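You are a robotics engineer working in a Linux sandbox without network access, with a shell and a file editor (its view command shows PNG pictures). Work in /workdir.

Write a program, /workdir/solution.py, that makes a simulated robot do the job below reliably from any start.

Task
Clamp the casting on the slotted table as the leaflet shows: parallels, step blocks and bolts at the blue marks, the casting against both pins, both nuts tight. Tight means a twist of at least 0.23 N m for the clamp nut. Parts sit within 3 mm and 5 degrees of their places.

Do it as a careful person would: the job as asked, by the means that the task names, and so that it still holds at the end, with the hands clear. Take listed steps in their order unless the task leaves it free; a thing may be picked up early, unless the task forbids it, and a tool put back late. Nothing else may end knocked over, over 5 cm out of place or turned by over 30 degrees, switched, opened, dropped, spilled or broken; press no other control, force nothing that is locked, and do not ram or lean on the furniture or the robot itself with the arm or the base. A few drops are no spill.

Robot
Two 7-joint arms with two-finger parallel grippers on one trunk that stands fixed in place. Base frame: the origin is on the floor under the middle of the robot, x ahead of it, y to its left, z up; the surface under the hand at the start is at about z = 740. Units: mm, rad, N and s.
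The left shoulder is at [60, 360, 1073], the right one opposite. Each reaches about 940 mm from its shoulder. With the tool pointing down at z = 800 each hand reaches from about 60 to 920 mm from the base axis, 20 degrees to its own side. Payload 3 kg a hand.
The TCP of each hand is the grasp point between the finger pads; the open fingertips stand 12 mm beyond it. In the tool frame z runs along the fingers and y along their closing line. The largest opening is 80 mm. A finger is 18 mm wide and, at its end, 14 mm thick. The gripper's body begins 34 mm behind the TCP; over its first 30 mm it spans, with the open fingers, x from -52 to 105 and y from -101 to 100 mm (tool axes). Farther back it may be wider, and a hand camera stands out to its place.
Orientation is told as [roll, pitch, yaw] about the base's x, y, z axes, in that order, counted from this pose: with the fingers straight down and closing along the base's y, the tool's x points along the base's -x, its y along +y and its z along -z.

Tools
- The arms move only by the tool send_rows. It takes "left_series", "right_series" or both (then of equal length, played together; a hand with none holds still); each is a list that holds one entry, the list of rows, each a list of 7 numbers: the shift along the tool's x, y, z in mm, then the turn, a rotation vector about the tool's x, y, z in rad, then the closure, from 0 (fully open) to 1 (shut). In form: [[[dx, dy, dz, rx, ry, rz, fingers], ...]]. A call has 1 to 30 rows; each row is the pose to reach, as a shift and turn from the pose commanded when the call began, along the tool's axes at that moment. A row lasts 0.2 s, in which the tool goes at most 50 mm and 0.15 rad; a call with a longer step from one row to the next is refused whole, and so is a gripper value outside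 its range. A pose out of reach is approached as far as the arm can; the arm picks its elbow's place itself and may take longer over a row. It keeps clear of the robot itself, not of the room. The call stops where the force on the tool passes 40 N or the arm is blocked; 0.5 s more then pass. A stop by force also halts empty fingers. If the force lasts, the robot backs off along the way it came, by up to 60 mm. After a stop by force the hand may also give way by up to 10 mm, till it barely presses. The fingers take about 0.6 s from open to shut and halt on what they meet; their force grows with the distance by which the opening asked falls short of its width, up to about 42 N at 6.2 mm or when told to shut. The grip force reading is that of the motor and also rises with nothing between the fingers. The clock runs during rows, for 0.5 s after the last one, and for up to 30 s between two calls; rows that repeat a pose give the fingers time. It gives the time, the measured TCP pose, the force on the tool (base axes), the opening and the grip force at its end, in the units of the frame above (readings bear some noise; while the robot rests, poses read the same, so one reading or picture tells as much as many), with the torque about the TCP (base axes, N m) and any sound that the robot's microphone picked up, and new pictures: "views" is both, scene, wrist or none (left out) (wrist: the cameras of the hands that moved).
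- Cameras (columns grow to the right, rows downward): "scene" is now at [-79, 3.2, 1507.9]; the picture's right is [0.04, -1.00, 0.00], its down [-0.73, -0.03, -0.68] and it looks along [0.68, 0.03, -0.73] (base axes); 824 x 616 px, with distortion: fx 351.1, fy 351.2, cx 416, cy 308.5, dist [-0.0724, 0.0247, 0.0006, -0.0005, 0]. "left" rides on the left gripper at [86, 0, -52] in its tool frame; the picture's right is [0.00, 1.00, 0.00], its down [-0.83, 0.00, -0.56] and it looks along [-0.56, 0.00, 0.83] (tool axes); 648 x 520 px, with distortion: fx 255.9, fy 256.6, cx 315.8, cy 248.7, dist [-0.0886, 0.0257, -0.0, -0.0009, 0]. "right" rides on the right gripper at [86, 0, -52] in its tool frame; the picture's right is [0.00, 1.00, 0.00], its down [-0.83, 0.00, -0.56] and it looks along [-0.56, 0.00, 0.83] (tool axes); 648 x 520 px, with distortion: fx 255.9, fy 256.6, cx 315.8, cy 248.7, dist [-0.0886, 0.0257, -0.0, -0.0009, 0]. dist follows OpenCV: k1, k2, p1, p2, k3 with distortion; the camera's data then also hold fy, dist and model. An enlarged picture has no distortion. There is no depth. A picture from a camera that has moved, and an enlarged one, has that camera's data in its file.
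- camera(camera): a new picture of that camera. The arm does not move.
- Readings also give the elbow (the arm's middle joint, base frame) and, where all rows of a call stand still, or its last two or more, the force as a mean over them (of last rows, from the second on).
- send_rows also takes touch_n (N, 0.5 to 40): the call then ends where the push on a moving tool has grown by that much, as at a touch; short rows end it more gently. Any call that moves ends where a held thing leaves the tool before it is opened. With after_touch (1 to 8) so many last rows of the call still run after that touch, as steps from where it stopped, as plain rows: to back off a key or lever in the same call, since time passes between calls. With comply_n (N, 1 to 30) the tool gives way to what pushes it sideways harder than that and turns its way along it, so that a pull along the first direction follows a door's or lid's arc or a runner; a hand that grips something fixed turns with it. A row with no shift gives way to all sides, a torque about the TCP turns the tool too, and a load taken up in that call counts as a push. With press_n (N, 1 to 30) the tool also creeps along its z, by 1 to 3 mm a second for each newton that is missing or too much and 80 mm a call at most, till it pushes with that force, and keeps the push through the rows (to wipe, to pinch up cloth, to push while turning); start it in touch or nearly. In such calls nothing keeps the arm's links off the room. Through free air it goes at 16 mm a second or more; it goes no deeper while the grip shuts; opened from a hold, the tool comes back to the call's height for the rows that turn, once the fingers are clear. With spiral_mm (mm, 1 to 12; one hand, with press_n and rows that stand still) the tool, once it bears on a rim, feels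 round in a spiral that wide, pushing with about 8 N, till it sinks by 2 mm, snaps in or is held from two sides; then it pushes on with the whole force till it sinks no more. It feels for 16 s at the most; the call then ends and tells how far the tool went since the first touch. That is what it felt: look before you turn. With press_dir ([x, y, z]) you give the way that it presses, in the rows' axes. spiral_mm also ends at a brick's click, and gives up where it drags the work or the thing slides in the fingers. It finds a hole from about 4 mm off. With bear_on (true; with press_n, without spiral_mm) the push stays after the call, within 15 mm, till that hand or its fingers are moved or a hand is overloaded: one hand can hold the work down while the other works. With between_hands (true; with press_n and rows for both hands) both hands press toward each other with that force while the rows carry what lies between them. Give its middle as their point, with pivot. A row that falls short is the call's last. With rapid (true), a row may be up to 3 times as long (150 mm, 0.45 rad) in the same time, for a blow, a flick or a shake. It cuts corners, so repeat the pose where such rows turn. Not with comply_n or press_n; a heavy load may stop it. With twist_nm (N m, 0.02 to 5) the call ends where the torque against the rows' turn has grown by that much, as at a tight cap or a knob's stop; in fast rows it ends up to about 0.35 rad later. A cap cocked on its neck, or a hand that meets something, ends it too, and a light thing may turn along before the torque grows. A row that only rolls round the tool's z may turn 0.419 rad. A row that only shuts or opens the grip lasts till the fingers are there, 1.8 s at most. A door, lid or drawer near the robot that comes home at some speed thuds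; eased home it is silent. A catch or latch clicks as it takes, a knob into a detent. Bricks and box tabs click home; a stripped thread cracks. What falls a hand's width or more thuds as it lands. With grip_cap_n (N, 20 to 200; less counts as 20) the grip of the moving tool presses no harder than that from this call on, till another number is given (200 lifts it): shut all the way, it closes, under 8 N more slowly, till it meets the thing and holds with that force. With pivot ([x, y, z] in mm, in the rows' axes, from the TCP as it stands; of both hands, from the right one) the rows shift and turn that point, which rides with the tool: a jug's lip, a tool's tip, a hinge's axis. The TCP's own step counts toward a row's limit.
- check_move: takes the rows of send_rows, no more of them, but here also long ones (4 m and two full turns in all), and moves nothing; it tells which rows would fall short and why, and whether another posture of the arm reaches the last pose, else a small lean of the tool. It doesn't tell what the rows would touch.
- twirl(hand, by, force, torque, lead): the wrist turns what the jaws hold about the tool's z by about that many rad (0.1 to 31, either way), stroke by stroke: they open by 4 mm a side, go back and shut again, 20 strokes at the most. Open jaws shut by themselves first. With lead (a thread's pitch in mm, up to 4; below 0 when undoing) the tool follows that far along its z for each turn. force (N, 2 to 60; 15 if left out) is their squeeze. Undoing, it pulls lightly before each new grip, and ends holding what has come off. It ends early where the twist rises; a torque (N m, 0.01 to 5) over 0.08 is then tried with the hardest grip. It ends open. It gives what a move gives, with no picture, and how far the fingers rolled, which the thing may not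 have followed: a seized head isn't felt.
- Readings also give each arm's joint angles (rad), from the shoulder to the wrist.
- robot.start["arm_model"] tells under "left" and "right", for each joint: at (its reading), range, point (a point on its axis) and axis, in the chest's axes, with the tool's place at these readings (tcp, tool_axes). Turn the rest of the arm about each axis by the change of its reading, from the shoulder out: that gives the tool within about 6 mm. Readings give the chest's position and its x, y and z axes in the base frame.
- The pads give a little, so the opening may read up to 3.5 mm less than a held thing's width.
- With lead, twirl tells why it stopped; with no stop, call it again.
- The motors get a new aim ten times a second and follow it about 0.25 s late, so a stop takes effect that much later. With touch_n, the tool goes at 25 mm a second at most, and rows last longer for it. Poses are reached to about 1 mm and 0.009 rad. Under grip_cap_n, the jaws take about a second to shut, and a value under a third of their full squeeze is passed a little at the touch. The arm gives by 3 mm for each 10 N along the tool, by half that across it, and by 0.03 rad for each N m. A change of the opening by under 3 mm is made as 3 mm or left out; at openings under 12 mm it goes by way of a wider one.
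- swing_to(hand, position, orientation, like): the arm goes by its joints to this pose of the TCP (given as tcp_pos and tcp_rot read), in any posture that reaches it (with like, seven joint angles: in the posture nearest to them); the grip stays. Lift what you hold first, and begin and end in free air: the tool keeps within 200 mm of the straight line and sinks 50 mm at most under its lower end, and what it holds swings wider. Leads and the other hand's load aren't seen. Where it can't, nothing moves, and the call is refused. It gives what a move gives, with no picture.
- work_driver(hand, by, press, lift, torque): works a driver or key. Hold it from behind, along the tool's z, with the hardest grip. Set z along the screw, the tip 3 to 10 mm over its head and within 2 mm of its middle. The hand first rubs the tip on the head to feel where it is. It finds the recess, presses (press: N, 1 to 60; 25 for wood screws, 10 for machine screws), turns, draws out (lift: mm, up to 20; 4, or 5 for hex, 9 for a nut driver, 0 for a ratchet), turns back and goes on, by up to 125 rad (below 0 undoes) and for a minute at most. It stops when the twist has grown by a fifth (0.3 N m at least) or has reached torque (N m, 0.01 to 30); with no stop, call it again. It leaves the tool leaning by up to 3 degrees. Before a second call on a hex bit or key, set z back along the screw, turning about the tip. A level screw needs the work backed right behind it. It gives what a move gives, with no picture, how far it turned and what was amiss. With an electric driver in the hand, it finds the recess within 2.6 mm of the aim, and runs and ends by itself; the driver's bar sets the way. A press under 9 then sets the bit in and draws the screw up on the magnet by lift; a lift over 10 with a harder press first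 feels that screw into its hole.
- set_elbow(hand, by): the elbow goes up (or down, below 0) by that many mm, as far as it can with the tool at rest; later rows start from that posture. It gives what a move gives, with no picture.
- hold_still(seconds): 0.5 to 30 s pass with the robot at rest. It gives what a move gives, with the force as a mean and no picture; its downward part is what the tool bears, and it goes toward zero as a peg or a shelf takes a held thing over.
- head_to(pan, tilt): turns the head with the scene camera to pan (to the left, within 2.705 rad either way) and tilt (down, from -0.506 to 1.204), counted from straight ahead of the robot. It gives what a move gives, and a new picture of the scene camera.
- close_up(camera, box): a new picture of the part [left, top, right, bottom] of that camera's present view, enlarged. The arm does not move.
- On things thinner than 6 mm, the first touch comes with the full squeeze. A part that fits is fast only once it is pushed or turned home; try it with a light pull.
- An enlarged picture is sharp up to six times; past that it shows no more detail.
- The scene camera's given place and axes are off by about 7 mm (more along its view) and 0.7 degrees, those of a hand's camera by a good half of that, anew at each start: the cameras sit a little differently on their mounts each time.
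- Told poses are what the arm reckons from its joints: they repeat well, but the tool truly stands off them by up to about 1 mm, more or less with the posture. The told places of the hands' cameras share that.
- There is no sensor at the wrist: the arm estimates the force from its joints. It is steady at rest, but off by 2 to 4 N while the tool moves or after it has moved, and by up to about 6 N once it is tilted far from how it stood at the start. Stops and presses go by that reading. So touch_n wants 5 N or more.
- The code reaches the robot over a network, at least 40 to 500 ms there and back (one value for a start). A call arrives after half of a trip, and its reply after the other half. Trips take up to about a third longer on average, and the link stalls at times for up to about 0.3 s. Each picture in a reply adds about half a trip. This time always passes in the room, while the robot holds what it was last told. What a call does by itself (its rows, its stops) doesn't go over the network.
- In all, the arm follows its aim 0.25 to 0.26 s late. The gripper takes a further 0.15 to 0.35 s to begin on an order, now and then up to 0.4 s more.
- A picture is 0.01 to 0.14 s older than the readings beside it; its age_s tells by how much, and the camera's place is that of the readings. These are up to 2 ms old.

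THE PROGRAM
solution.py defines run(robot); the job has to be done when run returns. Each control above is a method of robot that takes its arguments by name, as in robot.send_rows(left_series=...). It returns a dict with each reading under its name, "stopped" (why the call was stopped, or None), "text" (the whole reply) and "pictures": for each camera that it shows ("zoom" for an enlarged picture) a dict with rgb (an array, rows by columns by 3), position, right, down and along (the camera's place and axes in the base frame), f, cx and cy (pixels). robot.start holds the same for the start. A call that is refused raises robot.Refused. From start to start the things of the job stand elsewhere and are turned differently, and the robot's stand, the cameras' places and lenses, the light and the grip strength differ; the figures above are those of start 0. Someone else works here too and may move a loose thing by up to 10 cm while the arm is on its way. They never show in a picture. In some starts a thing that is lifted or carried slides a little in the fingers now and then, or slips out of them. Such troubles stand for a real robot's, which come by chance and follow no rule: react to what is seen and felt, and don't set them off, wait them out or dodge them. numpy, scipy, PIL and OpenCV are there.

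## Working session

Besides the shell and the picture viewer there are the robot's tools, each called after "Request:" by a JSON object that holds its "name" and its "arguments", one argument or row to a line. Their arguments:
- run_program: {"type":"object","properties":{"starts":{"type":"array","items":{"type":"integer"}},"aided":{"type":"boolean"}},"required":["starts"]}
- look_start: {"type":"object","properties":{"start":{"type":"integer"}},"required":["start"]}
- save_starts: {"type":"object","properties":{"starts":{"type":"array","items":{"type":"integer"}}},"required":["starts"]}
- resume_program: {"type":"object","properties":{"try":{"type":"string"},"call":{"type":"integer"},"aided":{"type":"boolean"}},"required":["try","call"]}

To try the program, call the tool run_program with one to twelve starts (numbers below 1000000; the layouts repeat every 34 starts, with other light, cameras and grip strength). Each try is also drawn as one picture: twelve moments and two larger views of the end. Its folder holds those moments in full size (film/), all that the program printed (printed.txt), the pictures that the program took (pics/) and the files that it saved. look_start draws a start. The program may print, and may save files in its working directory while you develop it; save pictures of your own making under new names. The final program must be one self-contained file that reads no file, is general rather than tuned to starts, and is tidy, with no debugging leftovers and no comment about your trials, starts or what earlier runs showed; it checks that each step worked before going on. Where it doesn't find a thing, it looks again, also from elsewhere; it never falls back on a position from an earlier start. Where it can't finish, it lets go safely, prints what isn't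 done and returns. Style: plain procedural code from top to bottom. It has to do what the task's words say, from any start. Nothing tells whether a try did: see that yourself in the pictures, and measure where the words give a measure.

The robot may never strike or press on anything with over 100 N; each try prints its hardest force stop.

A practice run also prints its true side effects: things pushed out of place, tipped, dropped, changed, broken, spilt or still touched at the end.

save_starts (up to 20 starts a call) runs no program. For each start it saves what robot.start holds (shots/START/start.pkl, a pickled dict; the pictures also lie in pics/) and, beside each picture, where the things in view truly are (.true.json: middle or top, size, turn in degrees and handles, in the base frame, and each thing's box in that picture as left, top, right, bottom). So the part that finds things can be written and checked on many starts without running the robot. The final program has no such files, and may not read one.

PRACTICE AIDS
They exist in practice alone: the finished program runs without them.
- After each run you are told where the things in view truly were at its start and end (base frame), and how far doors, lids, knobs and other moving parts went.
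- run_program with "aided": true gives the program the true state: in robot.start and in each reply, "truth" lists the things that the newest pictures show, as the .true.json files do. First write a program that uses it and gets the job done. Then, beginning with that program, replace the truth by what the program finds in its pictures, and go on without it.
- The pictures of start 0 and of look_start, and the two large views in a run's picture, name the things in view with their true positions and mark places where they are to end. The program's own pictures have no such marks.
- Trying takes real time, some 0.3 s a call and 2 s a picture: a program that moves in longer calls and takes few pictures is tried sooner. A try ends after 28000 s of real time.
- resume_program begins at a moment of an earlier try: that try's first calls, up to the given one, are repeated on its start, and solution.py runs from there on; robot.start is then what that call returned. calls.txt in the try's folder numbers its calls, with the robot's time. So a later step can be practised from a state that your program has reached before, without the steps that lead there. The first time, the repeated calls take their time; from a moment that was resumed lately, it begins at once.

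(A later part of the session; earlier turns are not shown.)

```bash
cd /workdir && cat src/30_motion.py src/40_plan.py
```

```text
# ---------------------------------------------------------------- room for the hands

def skin(shape, spacing):
    """A shape's corners, and points spread evenly over its surface."""
    points = []
    for piece in shape.pieces:
        for a, b, c in piece[ConvexHull(piece).simplices]:
            count = int(3 * max(norm(a - b), norm(b - c), norm(c - a)) / spacing) + 1
            u, v = np.array(np.triu_indices(count + 1))[:, :, None] / count
            points.append(a * u + b * (v - u) + c * (1 - v))
    points = np.vstack(points) / spacing
    points = points[np.argsort(norm(points - np.rint(points), axis=1))]
    return np.vstack([shape.corners, spacing * points[np.unique(np.rint(points), axis=0, return_index=True)[1]]])


FINGER_SKIN = skin(FINGER, 4.0)
PALM_SKIN = skin(PALM, 9.0)
PALM_SKIN = np.vstack([PALM_SKIN[PALM_SKIN[:, 2] > -104], PALM_SKIN[PALM_SKIN[:, 2] <= -104][::8]])
MAP_CORNER, MAP_SIZE = np.array([150.0, -900.0]), np.array([1100, 1800])


def finger_poses(opening):
    return [turn("z", yaw) @ shift(y=opening / 2) for yaw in (0, 180)]


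def finger_points(opening):
    return np.vstack([apply(pose, FINGER_SKIN) for pose in finger_poses(opening)])


def hand_points(opening):
    return np.vstack([finger_points(opening), PALM_SKIN])


def height_map(things):
    """The height of the bench and these things over each square millimetre."""
    heights = np.full(MAP_SIZE, BENCH_Z, np.float32)
    for shape, pose in things:
        for piece, faces in zip(shape.pieces, shape.planes):
            corners, faces = apply(pose, piece), faces @ inv(pose)
            low = np.clip(corners[:, :2].min(0) - MAP_CORNER, 0, MAP_SIZE).astype(int)
            high = np.clip(corners[:, :2].max(0) - MAP_CORNER + 2, 0, MAP_SIZE).astype(int)
            window = np.s_[low[0]:high[0], low[1]:high[1]]
            cells = np.moveaxis(np.mgrid[window], 0, -1) + MAP_CORNER
            rising = faces[:, 2] >= 0
            cuts = -(cells @ faces[:, :2].T + faces[:, 3]) / (faces[:, 2] + np.where(rising, 1e-6, -1e-6))
            top, bottom = cuts[..., rising].min(-1), cuts[..., ~rising].max(-1)
            heights[window] = np.maximum(heights[window], np.where(top > bottom, top, 0))
    return heights


def cells_of(points):
    """Where points lie on a map of the bench, as an index."""
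    cells = np.clip((points[..., :2] - (MAP_CORNER - 0.5)).astype(int), 0, MAP_SIZE - 1)
    return cells[..., 0], cells[..., 1]


def headroom(heights, points):
    """How far the lowest of the points stays above the height map."""
    return (points[..., 2] - heights[cells_of(points)]).min(-1)


def on_table(points, margin=0.0):
    """Whether points lie over the table's top."""
    offsets = (np.asarray(points)[..., :2] - job.table[:2, 3]) @ job.table[:2, :2]
    return np.all(abs(offsets) < np.array([70, 115]) + margin, -1)


def parts_about(*but):
    """The parts whose places are known, as (shape, pose) pairs."""
    return [(SHAPES[part.kind], part.pose) for part in job.parts if not any(part is other for other in (job.held, *but))]


def table_and_parts(*but):
    return [(TABLE, job.table)] + parts_about(*but)


def hand_in_view(view):
    if view.tool is None:
        return []
    return [(FINGER, view.tool @ pose) for pose in finger_poses(view.opening)] + view.load


def in_the_way(view, others=(), margin=1.0):
    """What may hide an edge in a view, as (shape, pose, margin) triples."""
    return ([(shape, pose, margin) for shape, pose in hand_in_view(view)]
            + [(TRAY_BOARD, pose, -2.5) for pose in job.trays.values()]
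            + [(shape, pose, -0.4) for shape, pose in others])


def strain(hand, tools):
    """How awkward tool poses are for an arm; 100 or more is beyond it."""
    x, y, z, position = np.moveaxis(tools[..., :3, :], -1, 0)
    back = job.shoulders[hand] - (position - 207 * z)
    across, aside, along = (np.sum(back * axis, -1) for axis in (x, y, z))
    stretch = np.hypot(np.hypot(across, aside) - 88, along)
    roll = np.degrees(np.arctan2(aside, across))
    near_stop = abs(wrap(roll + 45 * HANDS[hand]))
    return (6 * ramp(stretch, 660, 712) + 100 * (stretch > 712) + abs(roll) / 90
            + 5 * ramp(near_stop, 115, 150) + 100 * (near_stop > 150))


# ---------------------------------------------------------------- moving

def command(name, **arguments):
    """Call the robot and keep its readings."""
    try:
        reply = getattr(job.robot, name)(**arguments)
    except job.robot.Refused as refusal:
        raise Trouble(f"{name} was refused: {refusal}") from None
    if "left_tcp_pos" in reply:
        job.readings = reply
    return reply


def tool_of(hand):
    attitude = Rotation.from_euler("xyz", job.readings[hand + "_tcp_rot"]).as_matrix()
    return pose_of(job.readings[hand + "_tcp_pos"], attitude) @ POINTING_DOWN


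def opening_of(hand):
    return job.readings[hand + "_gripper_width"]


def rows_for(hand, poses):
    moves = inv(tool_of(hand)) @ np.array(poses)
    rows = np.c_[moves[:, :3, 3], Rotation.from_matrix(moves[:, :3, :3]).as_rotvec(),
                 np.full(len(moves), job.closure[hand])]
    return {hand + "_series": [rows.round(5).tolist()]}


def follow(hand, poses, **options):
    """Go through the poses, a row for each; tells whether something stopped the hand."""
    for first in range(0, len(poses), 30):
        reply = command("send_rows", **rows_for(hand, poses[first:first + 30]), **options)
        if job.held and (opening_of(hand) < 3 or "left the tool" in str(reply["stopped"])):
            lost, job.held = job.held, None
            forget(lost)
            raise Trouble(f"the {lost.kind} slipped out")
        if reply["stopped"]:
            return True
    return False


def route(hand, start, end, step=35.0, turn_step=7.0):
    """Poses on a straight line, the tool turning the way that its last joint allows."""
    ends = []
    for pose in (start, end):
        lean = aligning(-UP, pose[:3, 2])
        yaw = bearing(-(inv(lean) @ pose)[:3, 0])
        middle = bearing(pose[:3, 3] - job.shoulders[hand]) - 45 * HANDS[hand]
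        ends.append(np.r_[pose[:3, 3], np.degrees(cv2.Rodrigues(lean[:3, :3])[0][:, 0]), middle + wrap(yaw - middle)])
    change = ends[1] - ends[0]
    count = int(max(norm(change[:3]) / step, (norm(change[3:6]) + abs(change[6])) / turn_step)) + 1
    return [shift(*way[:3]) @ turn(unit(way[3:6]), norm(way[3:6])) @ turn("z", way[6]) @ POINTING_DOWN
            for way in np.linspace(*ends, count + 1)[1:]]


def move(hand, target, step=20.0, **options):
    """Go straight to a pose; tells whether something stopped the hand."""
    return follow(hand, route(hand, tool_of(hand), target, step), **options)


def feel(hand, target, step, touch):
    """Go gently to a pose unless something is in the way; tells whether something is.

    The force reading jumps when the arm changes direction, so a touch counts only if it repeats.
    """
    stops = []
    while move(hand, target, step, touch_n=touch):
        stops.append(tool_of(hand)[:3, 3])
        if len(stops) > 3 or len(stops) > 1 and norm(stops[-1] - stops[-2]) < 1:
            return True
    return False


def roll(hand, angle, step, **options):
    """Roll the hand about its own axis, clockwise from above; tells whether something stopped it."""
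    angles = np.linspace(0, angle, int(abs(angle) / step) + 2)[1:]
    return follow(hand, [tool_of(hand) @ turn("z", part) for part in angles], **options)


def rise(hand, height):
    """Lift the empty hand gently. If a finger has caught on something, go back and open wider."""
    start = tool_of(hand)
    for _ in range(3):
        if not feel(hand, shift(z=height) @ start, 5.0, 10):
            return
        feel(hand, shift(z=-2) @ start, 1.0, 10)
        set_fingers(hand, opening_of(hand) + 10)
    raise Trouble(f"the {hand} hand is caught")


def set_fingers(hand, opening):
    job.closure[hand] = float(np.clip(1 - opening / 80, 0, 1))
    command("send_rows", **rows_for(hand, [tool_of(hand)]))


def way_over(hand, start, end, points, heights):
    """Poses that lead from start to end over everything in between."""
    probes = np.array([start] + route(hand, start, end, 8.0, 3.0))
    room = headroom(heights, points @ probes[:, :3, :3].transpose(0, 2, 1) + probes[:, None, :3, 3])
    cruise = np.max(probes[:, 2, 3] - room + 14, initial=0.0, where=room < 14)
    above = [shift(z=max(0.0, cruise - pose[2, 3])) @ pose for pose in (start, end)]
    step = 25.0 if job.held else 35.0
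    return (route(hand, start, above[0], 15.0) + [above[0]] + route(hand, *above, step)
            + [above[1]] + route(hand, above[1], end, 15.0))


def travel(hand, target):
    """Take a hand, and what it holds, to a pose."""
    points = hand_points(opening_of(hand))
    if job.held:
        points = np.vstack([points, apply(job.hold, SHAPES[job.held.kind].points)])
    heights = grown(height_map(furniture() + parts_about()), 6)
    for _ in range(2):
        if follow(hand, way_over(hand, tool_of(hand), target, points, heights)):
            raise Trouble(f"the {hand} hand was stopped on its way")
        miss = inv(target) @ tool_of(hand)
        if norm(miss[:3, 3]) < 4 and np.trace(miss) > 3.997:
            return
    raise Trouble(f"the {hand} hand did not get there")


def park(hand):
    """Take a hand up and out to its own side, and bring its elbow back upright."""
    rest = shift(530, 520 * HANDS[hand], 1090) @ POINTING_DOWN
    if norm(tool_of(hand) - rest) > 10:
        travel(hand, rest)
        heading = np.radians(bearing(rest[:3, 3] - job.shoulders[hand]))
        command("swing_to", hand=hand, position=rest[:3, 3].tolist(), orientation=[0, 0, 0],
                like=[-heading, -0.1, 0, 2.1, 0, 1.1, -heading])


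def take_over(hand):
    """Make this the working hand; the other makes way."""
    if job.working != hand:
        park(job.working)
    job.working = hand


def within_reach(hand, stations):
    """Ask the robot whether the hand can go through these poses."""
    take_over(hand)
    poses = []
    for start, end in zip([tool_of(hand)] + stations, stations):
        poses += route(hand, start, end, 300.0, 50.0)
    return "fall short" not in command("check_move", **rows_for(hand, poses[:30]))["text"]


# ---------------------------------------------------------------- looking

def picture_of(hand, point, radius):
    """An enlarged view of what lies within so many mm of a point."""
    lens = job.robot.start["pictures"][hand]
    seen = apply(inv(tool_of(hand) @ job.mounts[hand] @ job.mount_error.get(hand, np.eye(4))), point)
    matrix = np.array([[lens["f"], 0, lens["cx"]], [0, lens["fy"], lens["cy"]], [0, 0, 1]])
    middle = cv2.projectPoints(seen[None], np.zeros(3), np.zeros(3), matrix, np.array(lens["dist"], float))[0].ravel()
    size = np.array(lens["rgb"].shape[1::-1])
    half = size * np.clip(radius * lens["f"] / seen[2] / size[1], 0.085, 0.5)
    middle = np.clip(middle, half, size - half)
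    picture = command("close_up", camera=hand, box=[int(edge) for edge in np.r_[middle - half, middle + half]])
    view = make_view(picture["pictures"]["zoom"], hand)
    view.tool, view.opening = tool_of(hand), opening_of(hand)
    return view


def looking_pose(hand, point, distance, azimuth, elevation, aside):
    """The tool pose that shows a point from a direction, so many degrees clear of the picture's middle."""
    mount = job.mounts[hand]
    sight = turn("y", aside)[:3, :3] @ mount[:3, 2]
    attitude = turn("z", azimuth) @ turn("y", elevation - 90 + angle_between(sight, UP)) @ POINTING_DOWN
    return shift(*point - apply(attitude, mount[:3, 3] + distance * sight)) @ attitude


def look_at(hand, point, distance, radius, directions):
    """Views of a point from as near to each (azimuth, elevation) as the arm gets."""
    heights, points = grown(height_map(furniture() + parts_about()), 10), hand_points(opening_of(hand))
    ahead = bearing(point - job.shoulders[hand])
    aside = np.clip(np.degrees(np.arctan2(radius, distance)) - 14, 0, 14)
    views = []
    for azimuth, elevation in directions:
        offers = [(abs(swing) / 12 + abs(dip) / 6 + back / 25,
                   looking_pose(hand, point, distance + back, ahead + azimuth + swing, elevation + dip, aside))
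                  for swing in range(-75, 76, 15) for dip in (10, 0, -10, -20, -30) for back in (0, 50, 120, 220)]
        offers = sorted(((cost + strain(hand, pose), pose) for cost, pose in offers), key=lambda offer: offer[0])
        clear = [pose for cost, pose in offers if cost < 100 and headroom(heights, apply(pose, points)) > 20]
        pose = next((pose for pose in clear[:5] + clear[5::8] if within_reach(hand, [pose])), None)
        if pose is None:
            raise Trouble(f"the {hand} hand finds no place to look from")
        travel(hand, pose)
        views.append(picture_of(hand, point, radius))
    return views


# ---------------------------------------------------------------- choosing a grip

# Where the pads may squeeze a part: the axis along which they close, and the box between them.
# A box without length stands for a cylinder, which may be taken from any side.
PINCHES = {
    "parallel": [(axis, (-37.9, 37.9, -4.9, 4.9, 0, 18)) for axis in range(3)],
    "casting": [(1, (-42, 42, -25.9, 25.9, 0, 24)), (2, (-15, 15, -15, 15, 0, 33)), (1, (0, 0, -16.8, 16.8, 24, 33))],
    "block": [(1, (-12, 24, -12, 12, 0, 28)), (1, (0, 24, -12, 12, 0, 42)), (0, (-24, 24, -12, 12, 0, 14)),
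              (0, (-12, 24, -12, 12, 14, 28)), (0, (0, 24, -12, 12, 28, 42))],
    "strap": [(1, (-30, 39, -13, 13, 0, 13)), (2, (8, 39, -13, 13, 0, 13))],
    "pin": [(1, (0, 0, -7.2, 7.2, 13, 45))],
    "bolt": [(1, (0, 0, -4.9, 4.9, 70, 86)), (1, (0, 0, -4.3, 4.3, 8, 38))],     # pads catch at the thread's end
    "washer": [(1, (0, 0, -12.4, 12.4, 0, 5))],
    "nut": [(1, (0, 0, -14.2, 14.2, 4, 16))],
}
# The turns about its middle that leave a part looking the same.
SYMMETRIES = {
    "parallel": [turn("z", yaw) @ turn("x", roll) for yaw in (0, 180) for roll in (0, 180)],
    "casting": [turn("z", yaw) for yaw in (0, 180)],
    "block": [np.eye(4)],
    "strap": [np.eye(4)],
    "pin": [turn("z", yaw) for yaw in range(0, 360, 15)],
    "bolt": [turn("z", yaw) for yaw in range(0, 360, 90)],
    "washer": [turn("z", yaw) @ turn("x", roll) for yaw in range(0, 360, 15) for roll in (0, 180)],
    "nut": [turn("z", yaw) for yaw in range(0, 360, 15)],
}
# The sides that may be up when a part is put down on the way, by how many quarter turns they leave.
STAGES = {
    "parallel": [[(0, 0, 1), (0, 0, -1)], [(0, 1, 0), (0, -1, 0)]],
    "casting": [[(0, 0, 1)], [(1, 0, 0), (-1, 0, 0)], [(0, 1, 0), (0, -1, 0), (0, 0, -1)]],
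    "block": [[(0, 0, 1)], [(0, 1, 0), (0, -1, 0), (-1, 0, 0)]],
    "strap": [[(0, 0, 1)], [(-1, 0, 0)], [(0, 1, 0), (0, -1, 0), (0, 0, -1)]],
    "pin": [[(0, 0, 1)], [(1, 0, 0), (-1, 0, 0)]],
    "bolt": [[(0, 0, 1)], [(1, 0, 0), (-1, 0, 0)]],
    "washer": [[(0, 0, 1), (0, 0, -1)]],
    "nut": [[(0, 0, 1)], [(1, 0, 0), (-1, 0, 0)]],
}
# From how steep a tilt a part settles by itself onto the side that it is put down on.
SETTLING = {"parallel": 12, "casting": 12, "block": 15, "strap": 12, "pin": 0, "bolt": 0, "washer": 30, "nut": 28}


def lookalikes(kind, pose):
    return [pose @ turned_about(np.eye(4), SHAPES[kind].centre, symmetry) for symmetry in SYMMETRIES[kind]]


def ways_to_grip(part):
    """The attitudes in which the hand may come at a part, each with its pad contact; all in the part's frame."""
    up, ways = part.pose[2, :3], []
    level = 0.0 if part.kind == "bolt" and up[2] > 0.9 else bearing(up)
    for axis, limits in PINCHES[part.kind]:
        low, high = np.reshape(limits, (3, 2)).T.astype(float)
        width, cylinder = high[axis] - low[axis], low[0] == high[0]
        low[axis] = high[axis] = (low[axis] + high[axis]) / 2
        face = np.stack(np.meshgrid(*[np.linspace(a, b, int(b - a) + 1) for a, b in zip(low, high)]), -1).reshape(-1, 3)
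        for spin in range(0, 360, 15) if cylinder else (0, 180):
            closing = apply(turn("z", level + spin), np.eye(3)[1]) if cylinder else np.eye(3)[axis] * (1 - spin / 90)
            if abs(closing @ up) > 0.45:
                continue
            down = unit(closing * (closing @ up) - up)
            square = [side * sign for side in np.eye(3) for sign in (1, -1) if abs(side @ closing) < 0.01]
            nearest = max(square, key=lambda side: side @ down)
            if cylinder and nearest @ down < 0.71:
                nearest = np.cross(closing, UP)
            for pitch in range(0, 360, 5):
                approach = apply(turn(closing, pitch), nearest)
                if approach @ up < -0.57:
                    ways.append(Record(axes=np.c_[np.cross(closing, approach), closing, approach], face=face,
                                       width=width, cylinder=cylinder, spots=None))
    return ways


def clear_spots(way, part, maps):
    """The places for the TCP at which a way to grip has a good hold and room, with their costs and openings."""
    shape = SHAPES[part.kind]
    face, balance = way.face @ way.axes, shape.balance @ way.axes
    middle = np.clip(shape.balance, way.face.min(0), way.face.max(0)) @ way.axes
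    spots = np.array([middle + [x, 0, z] for x in (0, -3, 3, -6, 6, -9, 9, -13, 13, -18, 18, -25, 25)
                      for z in np.arange(-60, 12, 1.0 if way.width > 60 or part.kind == "washer" else 1.5)])
    spots = spots[(spots[:, 2] > face[:, 2].min() - 10) & (spots[:, 2] < face[:, 2].min() + 32)]
    on_pad = face - spots[:, None]
    touch = ramp(np.minimum(9 - abs(on_pad[..., 0]), 9.25 - abs(on_pad[..., 2] - 2.75)), 0, 4 if way.cylinder else 2)
    area = touch.sum(1) * (12 if way.cylinder else 1) + 1e-6
    lever = (touch @ face / (touch.sum(1)[:, None] + 1e-6) - balance) * [1, 0, 1] @ way.axes.T
    sideways = norm(np.cross(lever, part.pose[2, :3]), axis=1) + norm(lever[:, :2], axis=1)
    costs = 50 / np.sqrt(area) + 0.15 * sideways + 0.03 * norm(lever, axis=1)
    costs += way.cylinder * 0.3 * abs(on_pad[..., 0].mean(1)) * abs(way.axes[2, 2])
    best = np.argsort(costs)[:160]
    best = best[area[best] > 16]
    spots, costs = spots[best] @ way.axes.T, costs[best]
    tools = apply(part.pose, spots), part.pose[:3, :3] @ way.axes
    costs += crowding(maps.bare, *tools, finger_points(way.width)) + crowding(maps.full_wide, *tools, PALM_SKIN)
    for failed in job.failed_grips:
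        distances = norm(tools[0] - failed[:3, 3], axis=1)
        costs += 2 * (distances < 5) + 1.5 * (distances < 40) * (abs(tools[1][:, 1] @ failed[:3, 1]) > 0.95)
    spots, costs, tools = spots[costs < 100], costs[costs < 100], (tools[0][costs < 100], tools[1])
    openings = np.minimum(way.width + np.array([12, 20, 6]), 80)
    extra = np.array([crowding(maps.full, *tools, finger_points(opening)) + cost
                      for opening, cost in zip(openings, (0, 0.3, 1.5))])
    costs += extra.min(0) + 2 * (way.width > 70)
    return spots[costs < 100], costs[costs < 100], openings[extra.argmin(0)][costs < 100]


def crowding(maps, positions, axes, points):
    """The cost of the points' nearness to things, for each position of the tool; 100 is a collision."""
    points = np.float32(points @ axes.T) + np.float32(positions[:, None])
    tight, wide = (headroom(heights, points) for heights in maps)
    return 100 * (tight < 0.7) + 1.5 * ramp(-tight, -2.5, -0.7) + 1.5 * ramp(-wide, -2.5, 0)


def plan_move(part, goals, final=False):
    """The easiest way for either hand to take a part and set it in one of the goal poses, or None."""
    bare = height_map(furniture() + parts_about(part))
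    full = np.maximum(bare, height_map([(SHAPES[part.kind], part.pose)]))
    maps = Record(bare=(grown(bare, 1), grown(bare, 3)), full=(grown(full, 1), np.maximum(full, grown(bare, 3))),
                  bare_wide=(grown(bare, 5), grown(bare, 8)), full_wide=(grown(full, 5), grown(full, 8)))
    ways = [way for way in ways_to_grip(part) if not (final and way.cylinder and part.kind == "casting")]
    steepest = 4 if final and part.kind == "nut" else 55
    if not ways:
        return None
    grips = np.array([pose_of(way.face.mean(0), way.axes) for way in ways])
    picks, places = part.pose @ grips, np.array(goals)[:, None] @ grips
    leans = [angle_between(tools[..., :3, 2], -UP) for tools in (picks, places)]
    fixed = (leans[0] / 22) ** 2 + (leans[1] / 18) ** 2 + 100 * (leans[1] > steepest) + 100 * (abs(places[..., 2, 1]) > 0.3)
    effort = np.array([fixed + strain(hand, picks) + strain(hand, places) + 0.5 * (hand != job.working)
                       + 3 * ramp(-HANDS[hand] * picks[:, 1, 3], 0, 250) for hand in HANDS])
    plans = []
    for index in np.argsort(effort, axis=None)[:1500]:
        side, goal, number = np.unravel_index(index, effort.shape)
        way, cost = ways[number], effort[side, goal, number]
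        if cost >= 100 or len(plans) >= 40:
            break
        if way.spots is None:
            way.spots, way.costs, way.openings = clear_spots(way, part, maps)
        if len(way.spots):
            tools = apply(goals[goal], way.spots), goals[goal][:3, :3] @ way.axes
            costs = cost + way.costs + crowding(maps.bare_wide, *tools, PALM_SKIN)
            costs += crowding(maps.bare, *tools, finger_points(min(way.width + 4, 80)))
            costs += np.minimum(3, crowding(maps.bare, *tools, finger_points(min(way.width + 19, 80))))
            best = costs.argmin()
            if costs[best] < 100:
                plans.append(Record(cost=costs[best], hand=list(HANDS)[side], goal=goals[goal], width=way.width,
                                    tool=pose_of(way.spots[best], way.axes), opening=way.openings[best]))
    for plan in sorted(plans, key=lambda plan: plan.cost)[:20]:
        pick, place = part.pose @ plan.tool, plan.goal @ plan.tool
        if within_reach(plan.hand, [shift(z=60) @ pick, pick, shift(z=60) @ pick, shift(z=60) @ place, place]):
            return plan
    return None


def free_spots(part):
    """Level places with much room around them, in easy reach of both hands; the best first."""
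    heights = height_map(furniture() + parts_about(part))
    uneven = grown(heights, 1) - grown(heights, -1) > 1
    room = cv2.distanceTransform(job.bench * ~(uneven | (heights > BENCH_Z + 13)), cv2.DIST_L2, 3)
    cells = np.argwhere(room[::10, ::10] > SHAPES[part.kind].radius + 18) * 10
    spots = np.c_[cells + MAP_CORNER, heights[tuple(cells.T)]]
    reach = np.max([norm(spots[:, :2] - shoulder[:2], axis=1) for shoulder in job.shoulders.values()], 0)
    costs = np.maximum(reach, 640) - 2 * np.minimum(room[tuple(cells.T)], 80) + 0.1 * norm(spots - part.pose[:3, 3], axis=1)
    chosen = []
    while len(chosen) < 3 and len(spots) and costs.min() < np.inf:
        chosen.append(spots[costs.argmin()])
        costs[norm(spots - chosen[-1], axis=1) < 90] = np.inf
    return chosen


def poses_on(spot, kind, up, yaws):
    """Poses in which a part rests on a spot, with one of its directions up."""
    shape = SHAPES[kind]
    attitude = turn("x", 180) if up[2] < -0.999 else aligning(up, UP)
    resting = shift(z=-apply(attitude, shape.corners - shape.centre)[:, 2].min()) @ attitude @ shift(*-shape.centre)
    return [shift(*spot) @ turn("z", yaw) @ resting for yaw in yaws]


def plan_stopover(part):
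    """A move to a free spot that leaves a part nearer to upright, or at least turned and easier to get at."""
    now, spots = part.pose[2, :3], free_spots(part)
    for ups in STAGES[part.kind] + [[now]]:
        if part.kind in ROUND and ups[0][2] == 0:
            ups = apply(turn("z", bearing(now)), ups)
        gaps = angle_between(np.array(ups), now)
        tilts = {0, SETTLING[part.kind] * (gaps.min() > 45)}
        for spot in spots:
            offers = []
            for tilt in tilts:
                goals = [goal for up in np.array(ups, float)
                         for goal in poses_on(spot, part.kind, apply(turn(unit(np.cross(up, now)), tilt), up), range(0, 360, 15))]
                if gaps.min() < 20 and ups[0][2] < 1:
                    goals = [goal for goal in goals if abs(bearing((goal @ inv(part.pose))[:3, 0]) - 90) < 45]
                plan = plan_move(part, goals)
                if plan:
                    offers.append((plan.cost + tilt / 6, plan))
            if offers:
                return min(offers, key=lambda offer: offer[0])[1]
    raise Trouble(f"no way to get hold of the {part.kind}")
```

```bash
cd /workdir && cat dev.py show.py ed.py; ls runs/023_start47 | head -30; sed -n 205,240p runs/023_start47/calls.txt | cut -c1-250
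```

```text
# ================= DEV HOOKS =================
import pickle, time, os, json, sys, traceback
np.set_printoptions(precision=1, suppress=True, linewidth=170)
NAMES={'aluminium casting':'casting','clamp nut':'nut','clamp washer':'washer','slotted table':'table','steel parallel':'parallel','step block':'block','stop pin':'pin','strap clamp':'strap','tee bolt':'bolt'}
class D: calls=0; truth=[]; n=0; log=None; t0=time.time(); views=[]
def dlog(*a):
    if D.log is None: D.log=open('dev.txt','w')
    _print(f'[{D.calls} {time.time()-D.t0:.0f}s]',*a,file=D.log,flush=True)
_print=print
def print(*a): _print(*a); dlog('#',*a)
_command=command
def command(name,**kw):
    D.calls+=1
    if D.calls>2200: raise SystemExit('dev call limit')
    r=_command(name,**kw)
    if r.get('truth'): D.truth=r['truth']
    if r.get('stopped') and 'as much as was asked' not in r['stopped']: dlog('STOP',name,r['stopped'][:200])
    for k in r:
        if 'out of reach' in k or 'sound' in k or 'heard' in k or 'fall short' in k: dlog('NOTE',k,str(r[k])[:150])
    return r
def terr(kind,pose):
    c=apply(pose,SHAPES[kind].centre if kind!='table' else TABLE.centre); o=[t for t in D.truth if NAMES.get(t['name'])==kind]
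    if not o: return ''
    m=min(o,key=lambda t:norm(c-t['centre']))
    return f"err {c-m['centre']} tilt {angle_between(pose[:3,2],UP):.1f}/{m['tilt']} dyaw {wrap(bearing(pose[:3,0])-m['yaw'],90):.1f}"
def overlay(v,things,tag):
    im=v.rgb[...,::-1].copy()
    for s,p in things:
        for u in visible_edges(s,p,v,in_the_way(v) if not any(p is q for _,q in v.load) else [])[1]: cv2.circle(im,(int(round(u[0])),int(round(u[1]))),1,(0,0,255) if s is not TABLE else (0,255,255),-1)
    cv2.imwrite(f'v{v.n:03d}_{tag}.jpg',im[::-1,::-1])
_make_view=make_view
def make_view(p,h):
    v=_make_view(p,h); v.rgb=p['rgb']; D.n+=1; v.n=D.n; v.pic=p; v.truth=D.truth; D.views=D.views[-5:]+[v]; return v
def dump(tag,views,**kw):
    pickle.dump(dict(state=state(),views=[dict(pic=dict(v.pic,rgb=cv2.imencode('.png',v.rgb)[1]),hand=v.hand,tool=v.tool,opening=getattr(v,'opening',80),truth=v.truth) for v in views],**kw),open(f'd{views[-1].n:03d}_{tag}.pkl','wb'))
def state():
    s={k:v for k,v in vars(job).items() if k not in('robot','readings','parts','held','grip','bench')}
    s['bench']=cv2.imencode('.png',job.bench)[1]
    s['parts']=[dict(vars(p),step=p.step.name if p.step else None,held=p is job.held) for p in job.parts]
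    return s
def restore(s):
    s=dict(s); parts=s.pop('parts'); vars(job).update(s); job.parts=[]; job.held=None
    for p in parts:
        p=dict(p); h=p.pop('held'); job.parts.append(Record(**dict(p,step=next((t for t in STEPS if t.name==p['step']),None))))
        if h: job.held=job.parts[-1]
_fit=fit_shape
def fit_shape(shape,pose,views,*a,**k):
    r=_fit(shape,pose,views,*a,**k); who=sys._getframe(1).f_code.co_name
    if who=='sits_in_place': D.share=max(r[1],D.share)
    if who=='measure_table': D.share=0
    if who in('pick_up','over_bolt','measure_table'):
        kind=next((k for k in SHAPES if SHAPES[k] is shape),'table'); v=views[-1]
        dlog(' ',who,f'v{v.n}',kind,f'{r[1]:.2f}',terr(kind,r[0]))
        v.drawn=getattr(v,'drawn',[])+[(shape,r[0])]; overlay(v,v.drawn+v.load,'fit')
    return r
def safe(f,*a,**k):
    try: f(*a,**k)
    except Exception: dlog('HOOK',traceback.format_exc())
def wrapf(name,before=None,after=None):
    f=globals()[name]
    def g(*a,**k):
        t=time.time()
        if before: safe(before,*a,**k)
        r=f(*a,**k)
        if after: safe(after,r,time.time()-t,*a,**k)
        return r
    globals()[name]=g
def a_stock(r,t,views,focus=None):
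    ps=[p for p in job.parts if not p.step and in_picture(views[0],project(views[0],centre_of(p)))]
    dlog(f'stock v{views[0].n} {t:.1f}s',' '.join(f'{p.kind}{p.grade:.2f}' for p in ps),('| '+focus.kind+' '+terr(focus.kind,focus.pose)) if focus else '')
    for v in views: overlay(v,furniture()+parts_about(),'stock')
wrapf('take_stock',lambda views,focus=None: dump('stock',views,focus=next((i for i,p in enumerate(job.parts) if p is focus),None)),a_stock)
def a_plan(r,t,part,goals,**k):
    dlog(f'plan {part.kind} {t:.1f}s',r and f"{r.hand} cost {r.cost:.1f} w {r.width:.0f} open {r.opening:.0f} at {r.tool[:3,3]} lean {angle_between((part.pose@r.tool)[:3,2],-UP):.0f}/{angle_between((r.goal@r.tool)[:3,2],-UP):.0f}")
wrapf('plan_move',None,a_plan)
def b_hold(v): D.hold=job.hold; dump('hold',[v])
def a_hold(r,t,v):
    d=job.hold@inv(D.hold); c=SHAPES[job.held.kind].centre
    dlog(f'  hold v{v.n} {t:.1f}s {r:.2f} moved',apply(job.hold,c)-apply(D.hold,c),np.degrees(cv2.Rodrigues(d[:3,:3])[0][:,0]),terr(job.held.kind,v.tool@job.hold)); overlay(v,v.load,'fit')
wrapf('measure_hold',b_hold,a_hold)
wrapf('find_leaflet',lambda v: dump('leaflet',[v]),lambda r,t,v: (dlog('leaflet',(job.leaflet[:3,3]-job.table[:3,3],bearing(job.leaflet[:3,0]),bearing(job.table[:3,0]))),overlay(v,furniture(),'leaflet')))
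wrapf('lower',None,lambda r,t,*a: dlog(f'  lower {r:.1f}'))
def b_step(step): dlog('==== STEP',step.name); D.step=step
def b_sits(part,step,views,slack=0): dump('sits',views,part=next(i for i,p in enumerate(job.parts) if p is part),step=step.name)
def a_sits(r,t,part,step,views,slack=0):
    g=job.table@step.pose; tt=[u for u in D.truth if u['name']=='slotted table']; o=[u for u in D.truth if NAMES.get(u['name'])==part.kind]; tr=''
    if tt and o:
        T=shift(*np.array(tt[0]['centre'])+[0,0,16])@turn('z',bearing(job.table[:3,0])+wrap(tt[0]['yaw']-bearing(job.table[:3,0]),90)); m=min(o,key=lambda u:norm(centre_of(part)-u['centre']))
        tr=f"true {apply(inv(T),m['centre'])-apply(step.pose,SHAPES[part.kind].centre)} {wrap(m['yaw']-tt[0]['yaw'],90):.0f} tilt {m['tilt']}"
    dlog(f'  sits v{views[0].n} {step.name} {r} {D.share:.2f}',apply(inv(job.table),centre_of(part))-apply(step.pose,SHAPES[part.kind].centre),f'{misplacement(part.kind,part.pose,g)[1]:.1f}',tr)
    for v in views: overlay(v,[(SHAPES[part.kind],part.pose)],f'sits')
wrapf('sits_in_place',b_sits,a_sits)
wrapf('inspect_table',lambda *a: dlog('== inspect'))
wrapf('survey',lambda p,*a: dlog('== survey',p,*a))
wrapf('find_on_table',lambda kind,views: dump('table_'+kind,views,kind=kind),lambda r,t,kind,views: (dlog(f'  on table {kind} {t:.0f}s',r and (f'{r[1]:.2f}',terr(kind,r[0]))),r and [overlay(v,[(SHAPES[kind],r[0])],'table') for v in views]))
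def a_roll(r,t,hand,angle,step,**k):
    if angle>0: D.rolled=angle_between(tool_of(hand)[:3,0],D.before[:3,0]); D.tq=job.readings[hand+'_wrist_torque'][2]; D.op=opening_of(hand),job.readings[hand+'_grip_force']
wrapf('roll',lambda hand,*a,**k: setattr(D,'before',tool_of(hand)),a_roll)
def a_stroke(r,t,hand,nut,start,angle,**k):
    D.strokes=getattr(D,'strokes',0)+1
    if D.truth and (r or k or D.strokes%13 in(10,11,12,0)): command('camera',camera=hand); more=near(start[:3,3])
    else: more=[]
    if more or k or r: dlog(f'  stroke {D.strokes} {angle:.0f} {k} {r} rolled {D.rolled:.0f} {D.op} off',tool_of(hand)[:3,3]-start[:3,3],*more)
    if os.path.exists('/workdir/probe') and D.strokes in(7,9,10):
        rise(hand,45); gap_under(nut); set_fingers(hand,38); travel(hand,shift(z=28)@start); feel(hand,start,2.5,8)
wrapf('stroke',None,a_stroke)
wrapf('tighten',lambda nut: setattr(D,'strokes',0))
wrapf('gap_under',None,lambda r,t,nut: dlog(f'  GAP v{D.n} {r:.2f}',*near(nut.pose[:3,3])))
wrapf('do_step',b_step)
def near(grip):
    return [f"{NAMES[u['name']]}{apply(inv(job.table),u['centre'])}{wrap(u['yaw']-bearing(job.table[:3,0])+90,360 if 'nut' in u['name'] else 90):.0f}" for u in D.truth if norm((u['centre']-grip)[:2])<15 and 'washer' not in u['name']]
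def fault(when):
    """faults.txt: start step-name when  -> the fingers open for a moment"""
    if not os.path.exists('/workdir/faults.txt') or not job.held: return
    for line in open('/workdir/faults.txt').read().splitlines():
        st,name,w=line.split(',')
        if os.getcwd().endswith('start'+st) and name==D.step.name and w==when and line not in D.done:
            D.done.append(line); dlog('!!!! FAULT',line); set_fingers(job.working,opening_of(job.working)+12); set_fingers(job.working,0)
D.done=[]
_enter=enter_slot
def enter_slot(hand,goal,step):
    _enter(hand,goal,step)
    line=f"{os.getcwd().split('start')[-1]},{step.name},short"
    if os.path.exists('/workdir/faults.txt') and line in open('/workdir/faults.txt').read().splitlines() and line not in D.done:
        D.done.append(line); dlog('!!!! FAULT',line); carry(hand,shift(*-7*job.table[:3,0])@held_pose(hand),2.0,14.0)
wrapf('line_up',lambda *a: fault('line'))
wrapf('hover_over',lambda *a: fault('lift'))
wrapf('measure_hold',lambda *a: fault('hover'))
_follow=follow
def follow(hand,poses,**k):
    if job.held and len(poses)>12 and not k and os.path.exists('/workdir/faults.txt') and sys._getframe(1).f_code.co_name=='travel':
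        if _follow(hand,poses[:len(poses)//2]): return True
        fault('carry'); poses=poses[len(poses)//2:]
    return _follow(hand,poses,**k)
_work=work
def work():
    _work()
    if os.path.exists('/workdir/gaps'):
        for y in (30,-30):
            v=look_at(job.working,apply(job.table,[26,y,35]),150,22,[(bearing(job.table[:3,0])-bearing(job.table[:3,3]-job.shoulders[job.working]),90)])[0]; cv2.imwrite(f'gap{y}.png',v.rgb[::-1,::-1,::-1])
            dlog('GAP',pixels_per_mm(v,apply(job.table,[26,y,35])),apply(inv(job.table),v.camera[:3,3]),[(NAMES[u['name']],apply(inv(job.table),u['centre']),u['tilt']) for u in D.truth if NAMES.get(u['name']) in('pin','casting')])
_run=run
def run(robot):
    try: _run(robot)
    except BaseException: dlog(traceback.format_exc()); raise
    finally: dlog('END',job.readings['time'],'cpu',time.process_time(),'MB',__import__('resource').getrusage(0).ru_maxrss//1024)
import sys,glob,cv2,numpy as np
run=sys.argv[1]; cols=int(sys.argv[2]); sc=float(sys.argv[3]); ims=[]
for n in sys.argv[4:]:
    f=sorted(glob.glob(f'/workdir/runs/{run}/v{int(n):03d}_*.jpg'))[0]; im=cv2.resize(cv2.imread(f),(int(648*sc),int(520*sc)),interpolation=cv2.INTER_AREA)
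    cv2.putText(im,n,(4,16),0,.6,(255,255,255),2); ims.append(im)
while len(ims)%cols: ims.append(ims[0]*0)
cv2.imwrite('/workdir/m.png',np.vstack([np.hstack(ims[i:i+cols]) for i in range(0,len(ims),cols)]))
import re
def sub(f,a,b):
    s=open(f).read(); assert s.count(a)==1,(f,a,s.count(a)); open(f,'w').write(s.replace(a,b))
def func(f,name,new):
    s=open(f).read(); m=re.search(r'^def '+name+r'\(.*?(?=^\n\n|\Z)',s,re.S|re.M); assert m,name
    open(f,'w').write(s[:m.start()]+new.strip('\n')+'\n'+s[m.end():] if new else s[:m.start()]+s[m.end()+2:])
S,V,F,M,P,J=['/workdir/src/'+n+'.py' for n in '10_shapes 20_vision 25_find 30_motion 40_plan 50_job'.split()]
D='/workdir/dev.py'
calls.txt
d010_leaflet.pkl
d012_stock.pkl
d014_stock.pkl
d016_stock.pkl
d018_hold.pkl
d019_sits.pkl
d021_stock.pkl
d023_hold.pkl
d024_sits.pkl
d026_stock.pkl
d028_hold.pkl
d029_sits.pkl
d031_stock.pkl
d033_hold.pkl
d034_sits.pkl
d036_stock.pkl
d038_hold.pkl
d039_sits.pkl
d041_stock.pkl
d043_hold.pkl
d045_stock.pkl
d047_sits.pkl
d047_stock.pkl
d047_table_bolt.pkl
d049_stock.pkl
d051_hold.pkl
d052_sits.pkl
d054_stock.pkl
d056_stock.pkl
205 387.6 s send_rows
206 388.5 s send_rows
207 389.5 s send_rows
208 390.4 s send_rows
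209 393.7 s send_rows
210 396.2 s send_rows
211 397.4 s send_rows
212 399.7 s send_rows
213 401.4 s send_rows
214 402.3 s send_rows
215 403.2 s send_rows
216 404.1 s send_rows
217 408.6 s send_rows
218 410.3 s send_rows
219 411.8 s send_rows
220 414.1 s send_rows
221 415.0 s send_rows
222 416.0 s send_rows
223 416.9 s send_rows
224 417.8 s send_rows
225 422.1 s send_rows
226 423.8 s send_rows
227 425.3 s send_rows
228 427.6 s send_rows
229 428.5 s send_rows
230 429.4 s send_rows
231 430.5 s send_rows
232 431.4 s send_rows
233 435.9 s send_rows
234 439.1 s send_rows
235 441.8 s send_rows
236 442.1 s check_move
237 445.0 s send_rows
238 445.2 s close_up
239 445.6 s check_move
240 448.9 s send_rows
```

```bash
cd /workdir && python3 show.py 023_start47 3 0.8 42 43 46 48 51 52; ls runs/023_start47/film; cat runs/023_start47/printed.txt | cut -c1-200
```

```text
00_0s.png
01_37s.png
02_74s.png
03_118s.png
04_173s.png
05_248s.png
06_310s.png
07_430s.png
08_596s.png
09_786s.png
10_880s.png
11_982s.png
Mishap: the bolt slipped out.
The left bolt seems to be out of its place.
Mishap: no way to get hold of the bolt.
Mishap: no way to get hold of the bolt.
Mishap: no way to get hold of the bolt.
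Mishap: the fingers did not close on the bolt.
Mishap: the fingers did not close on the bolt.
Giving up: too many mishaps.
Not done: the left bolt is not in its place; the right bolt is not in its place; the right step block is not in its place; the left step block is not in its place; the left strap is not in its place; 
```

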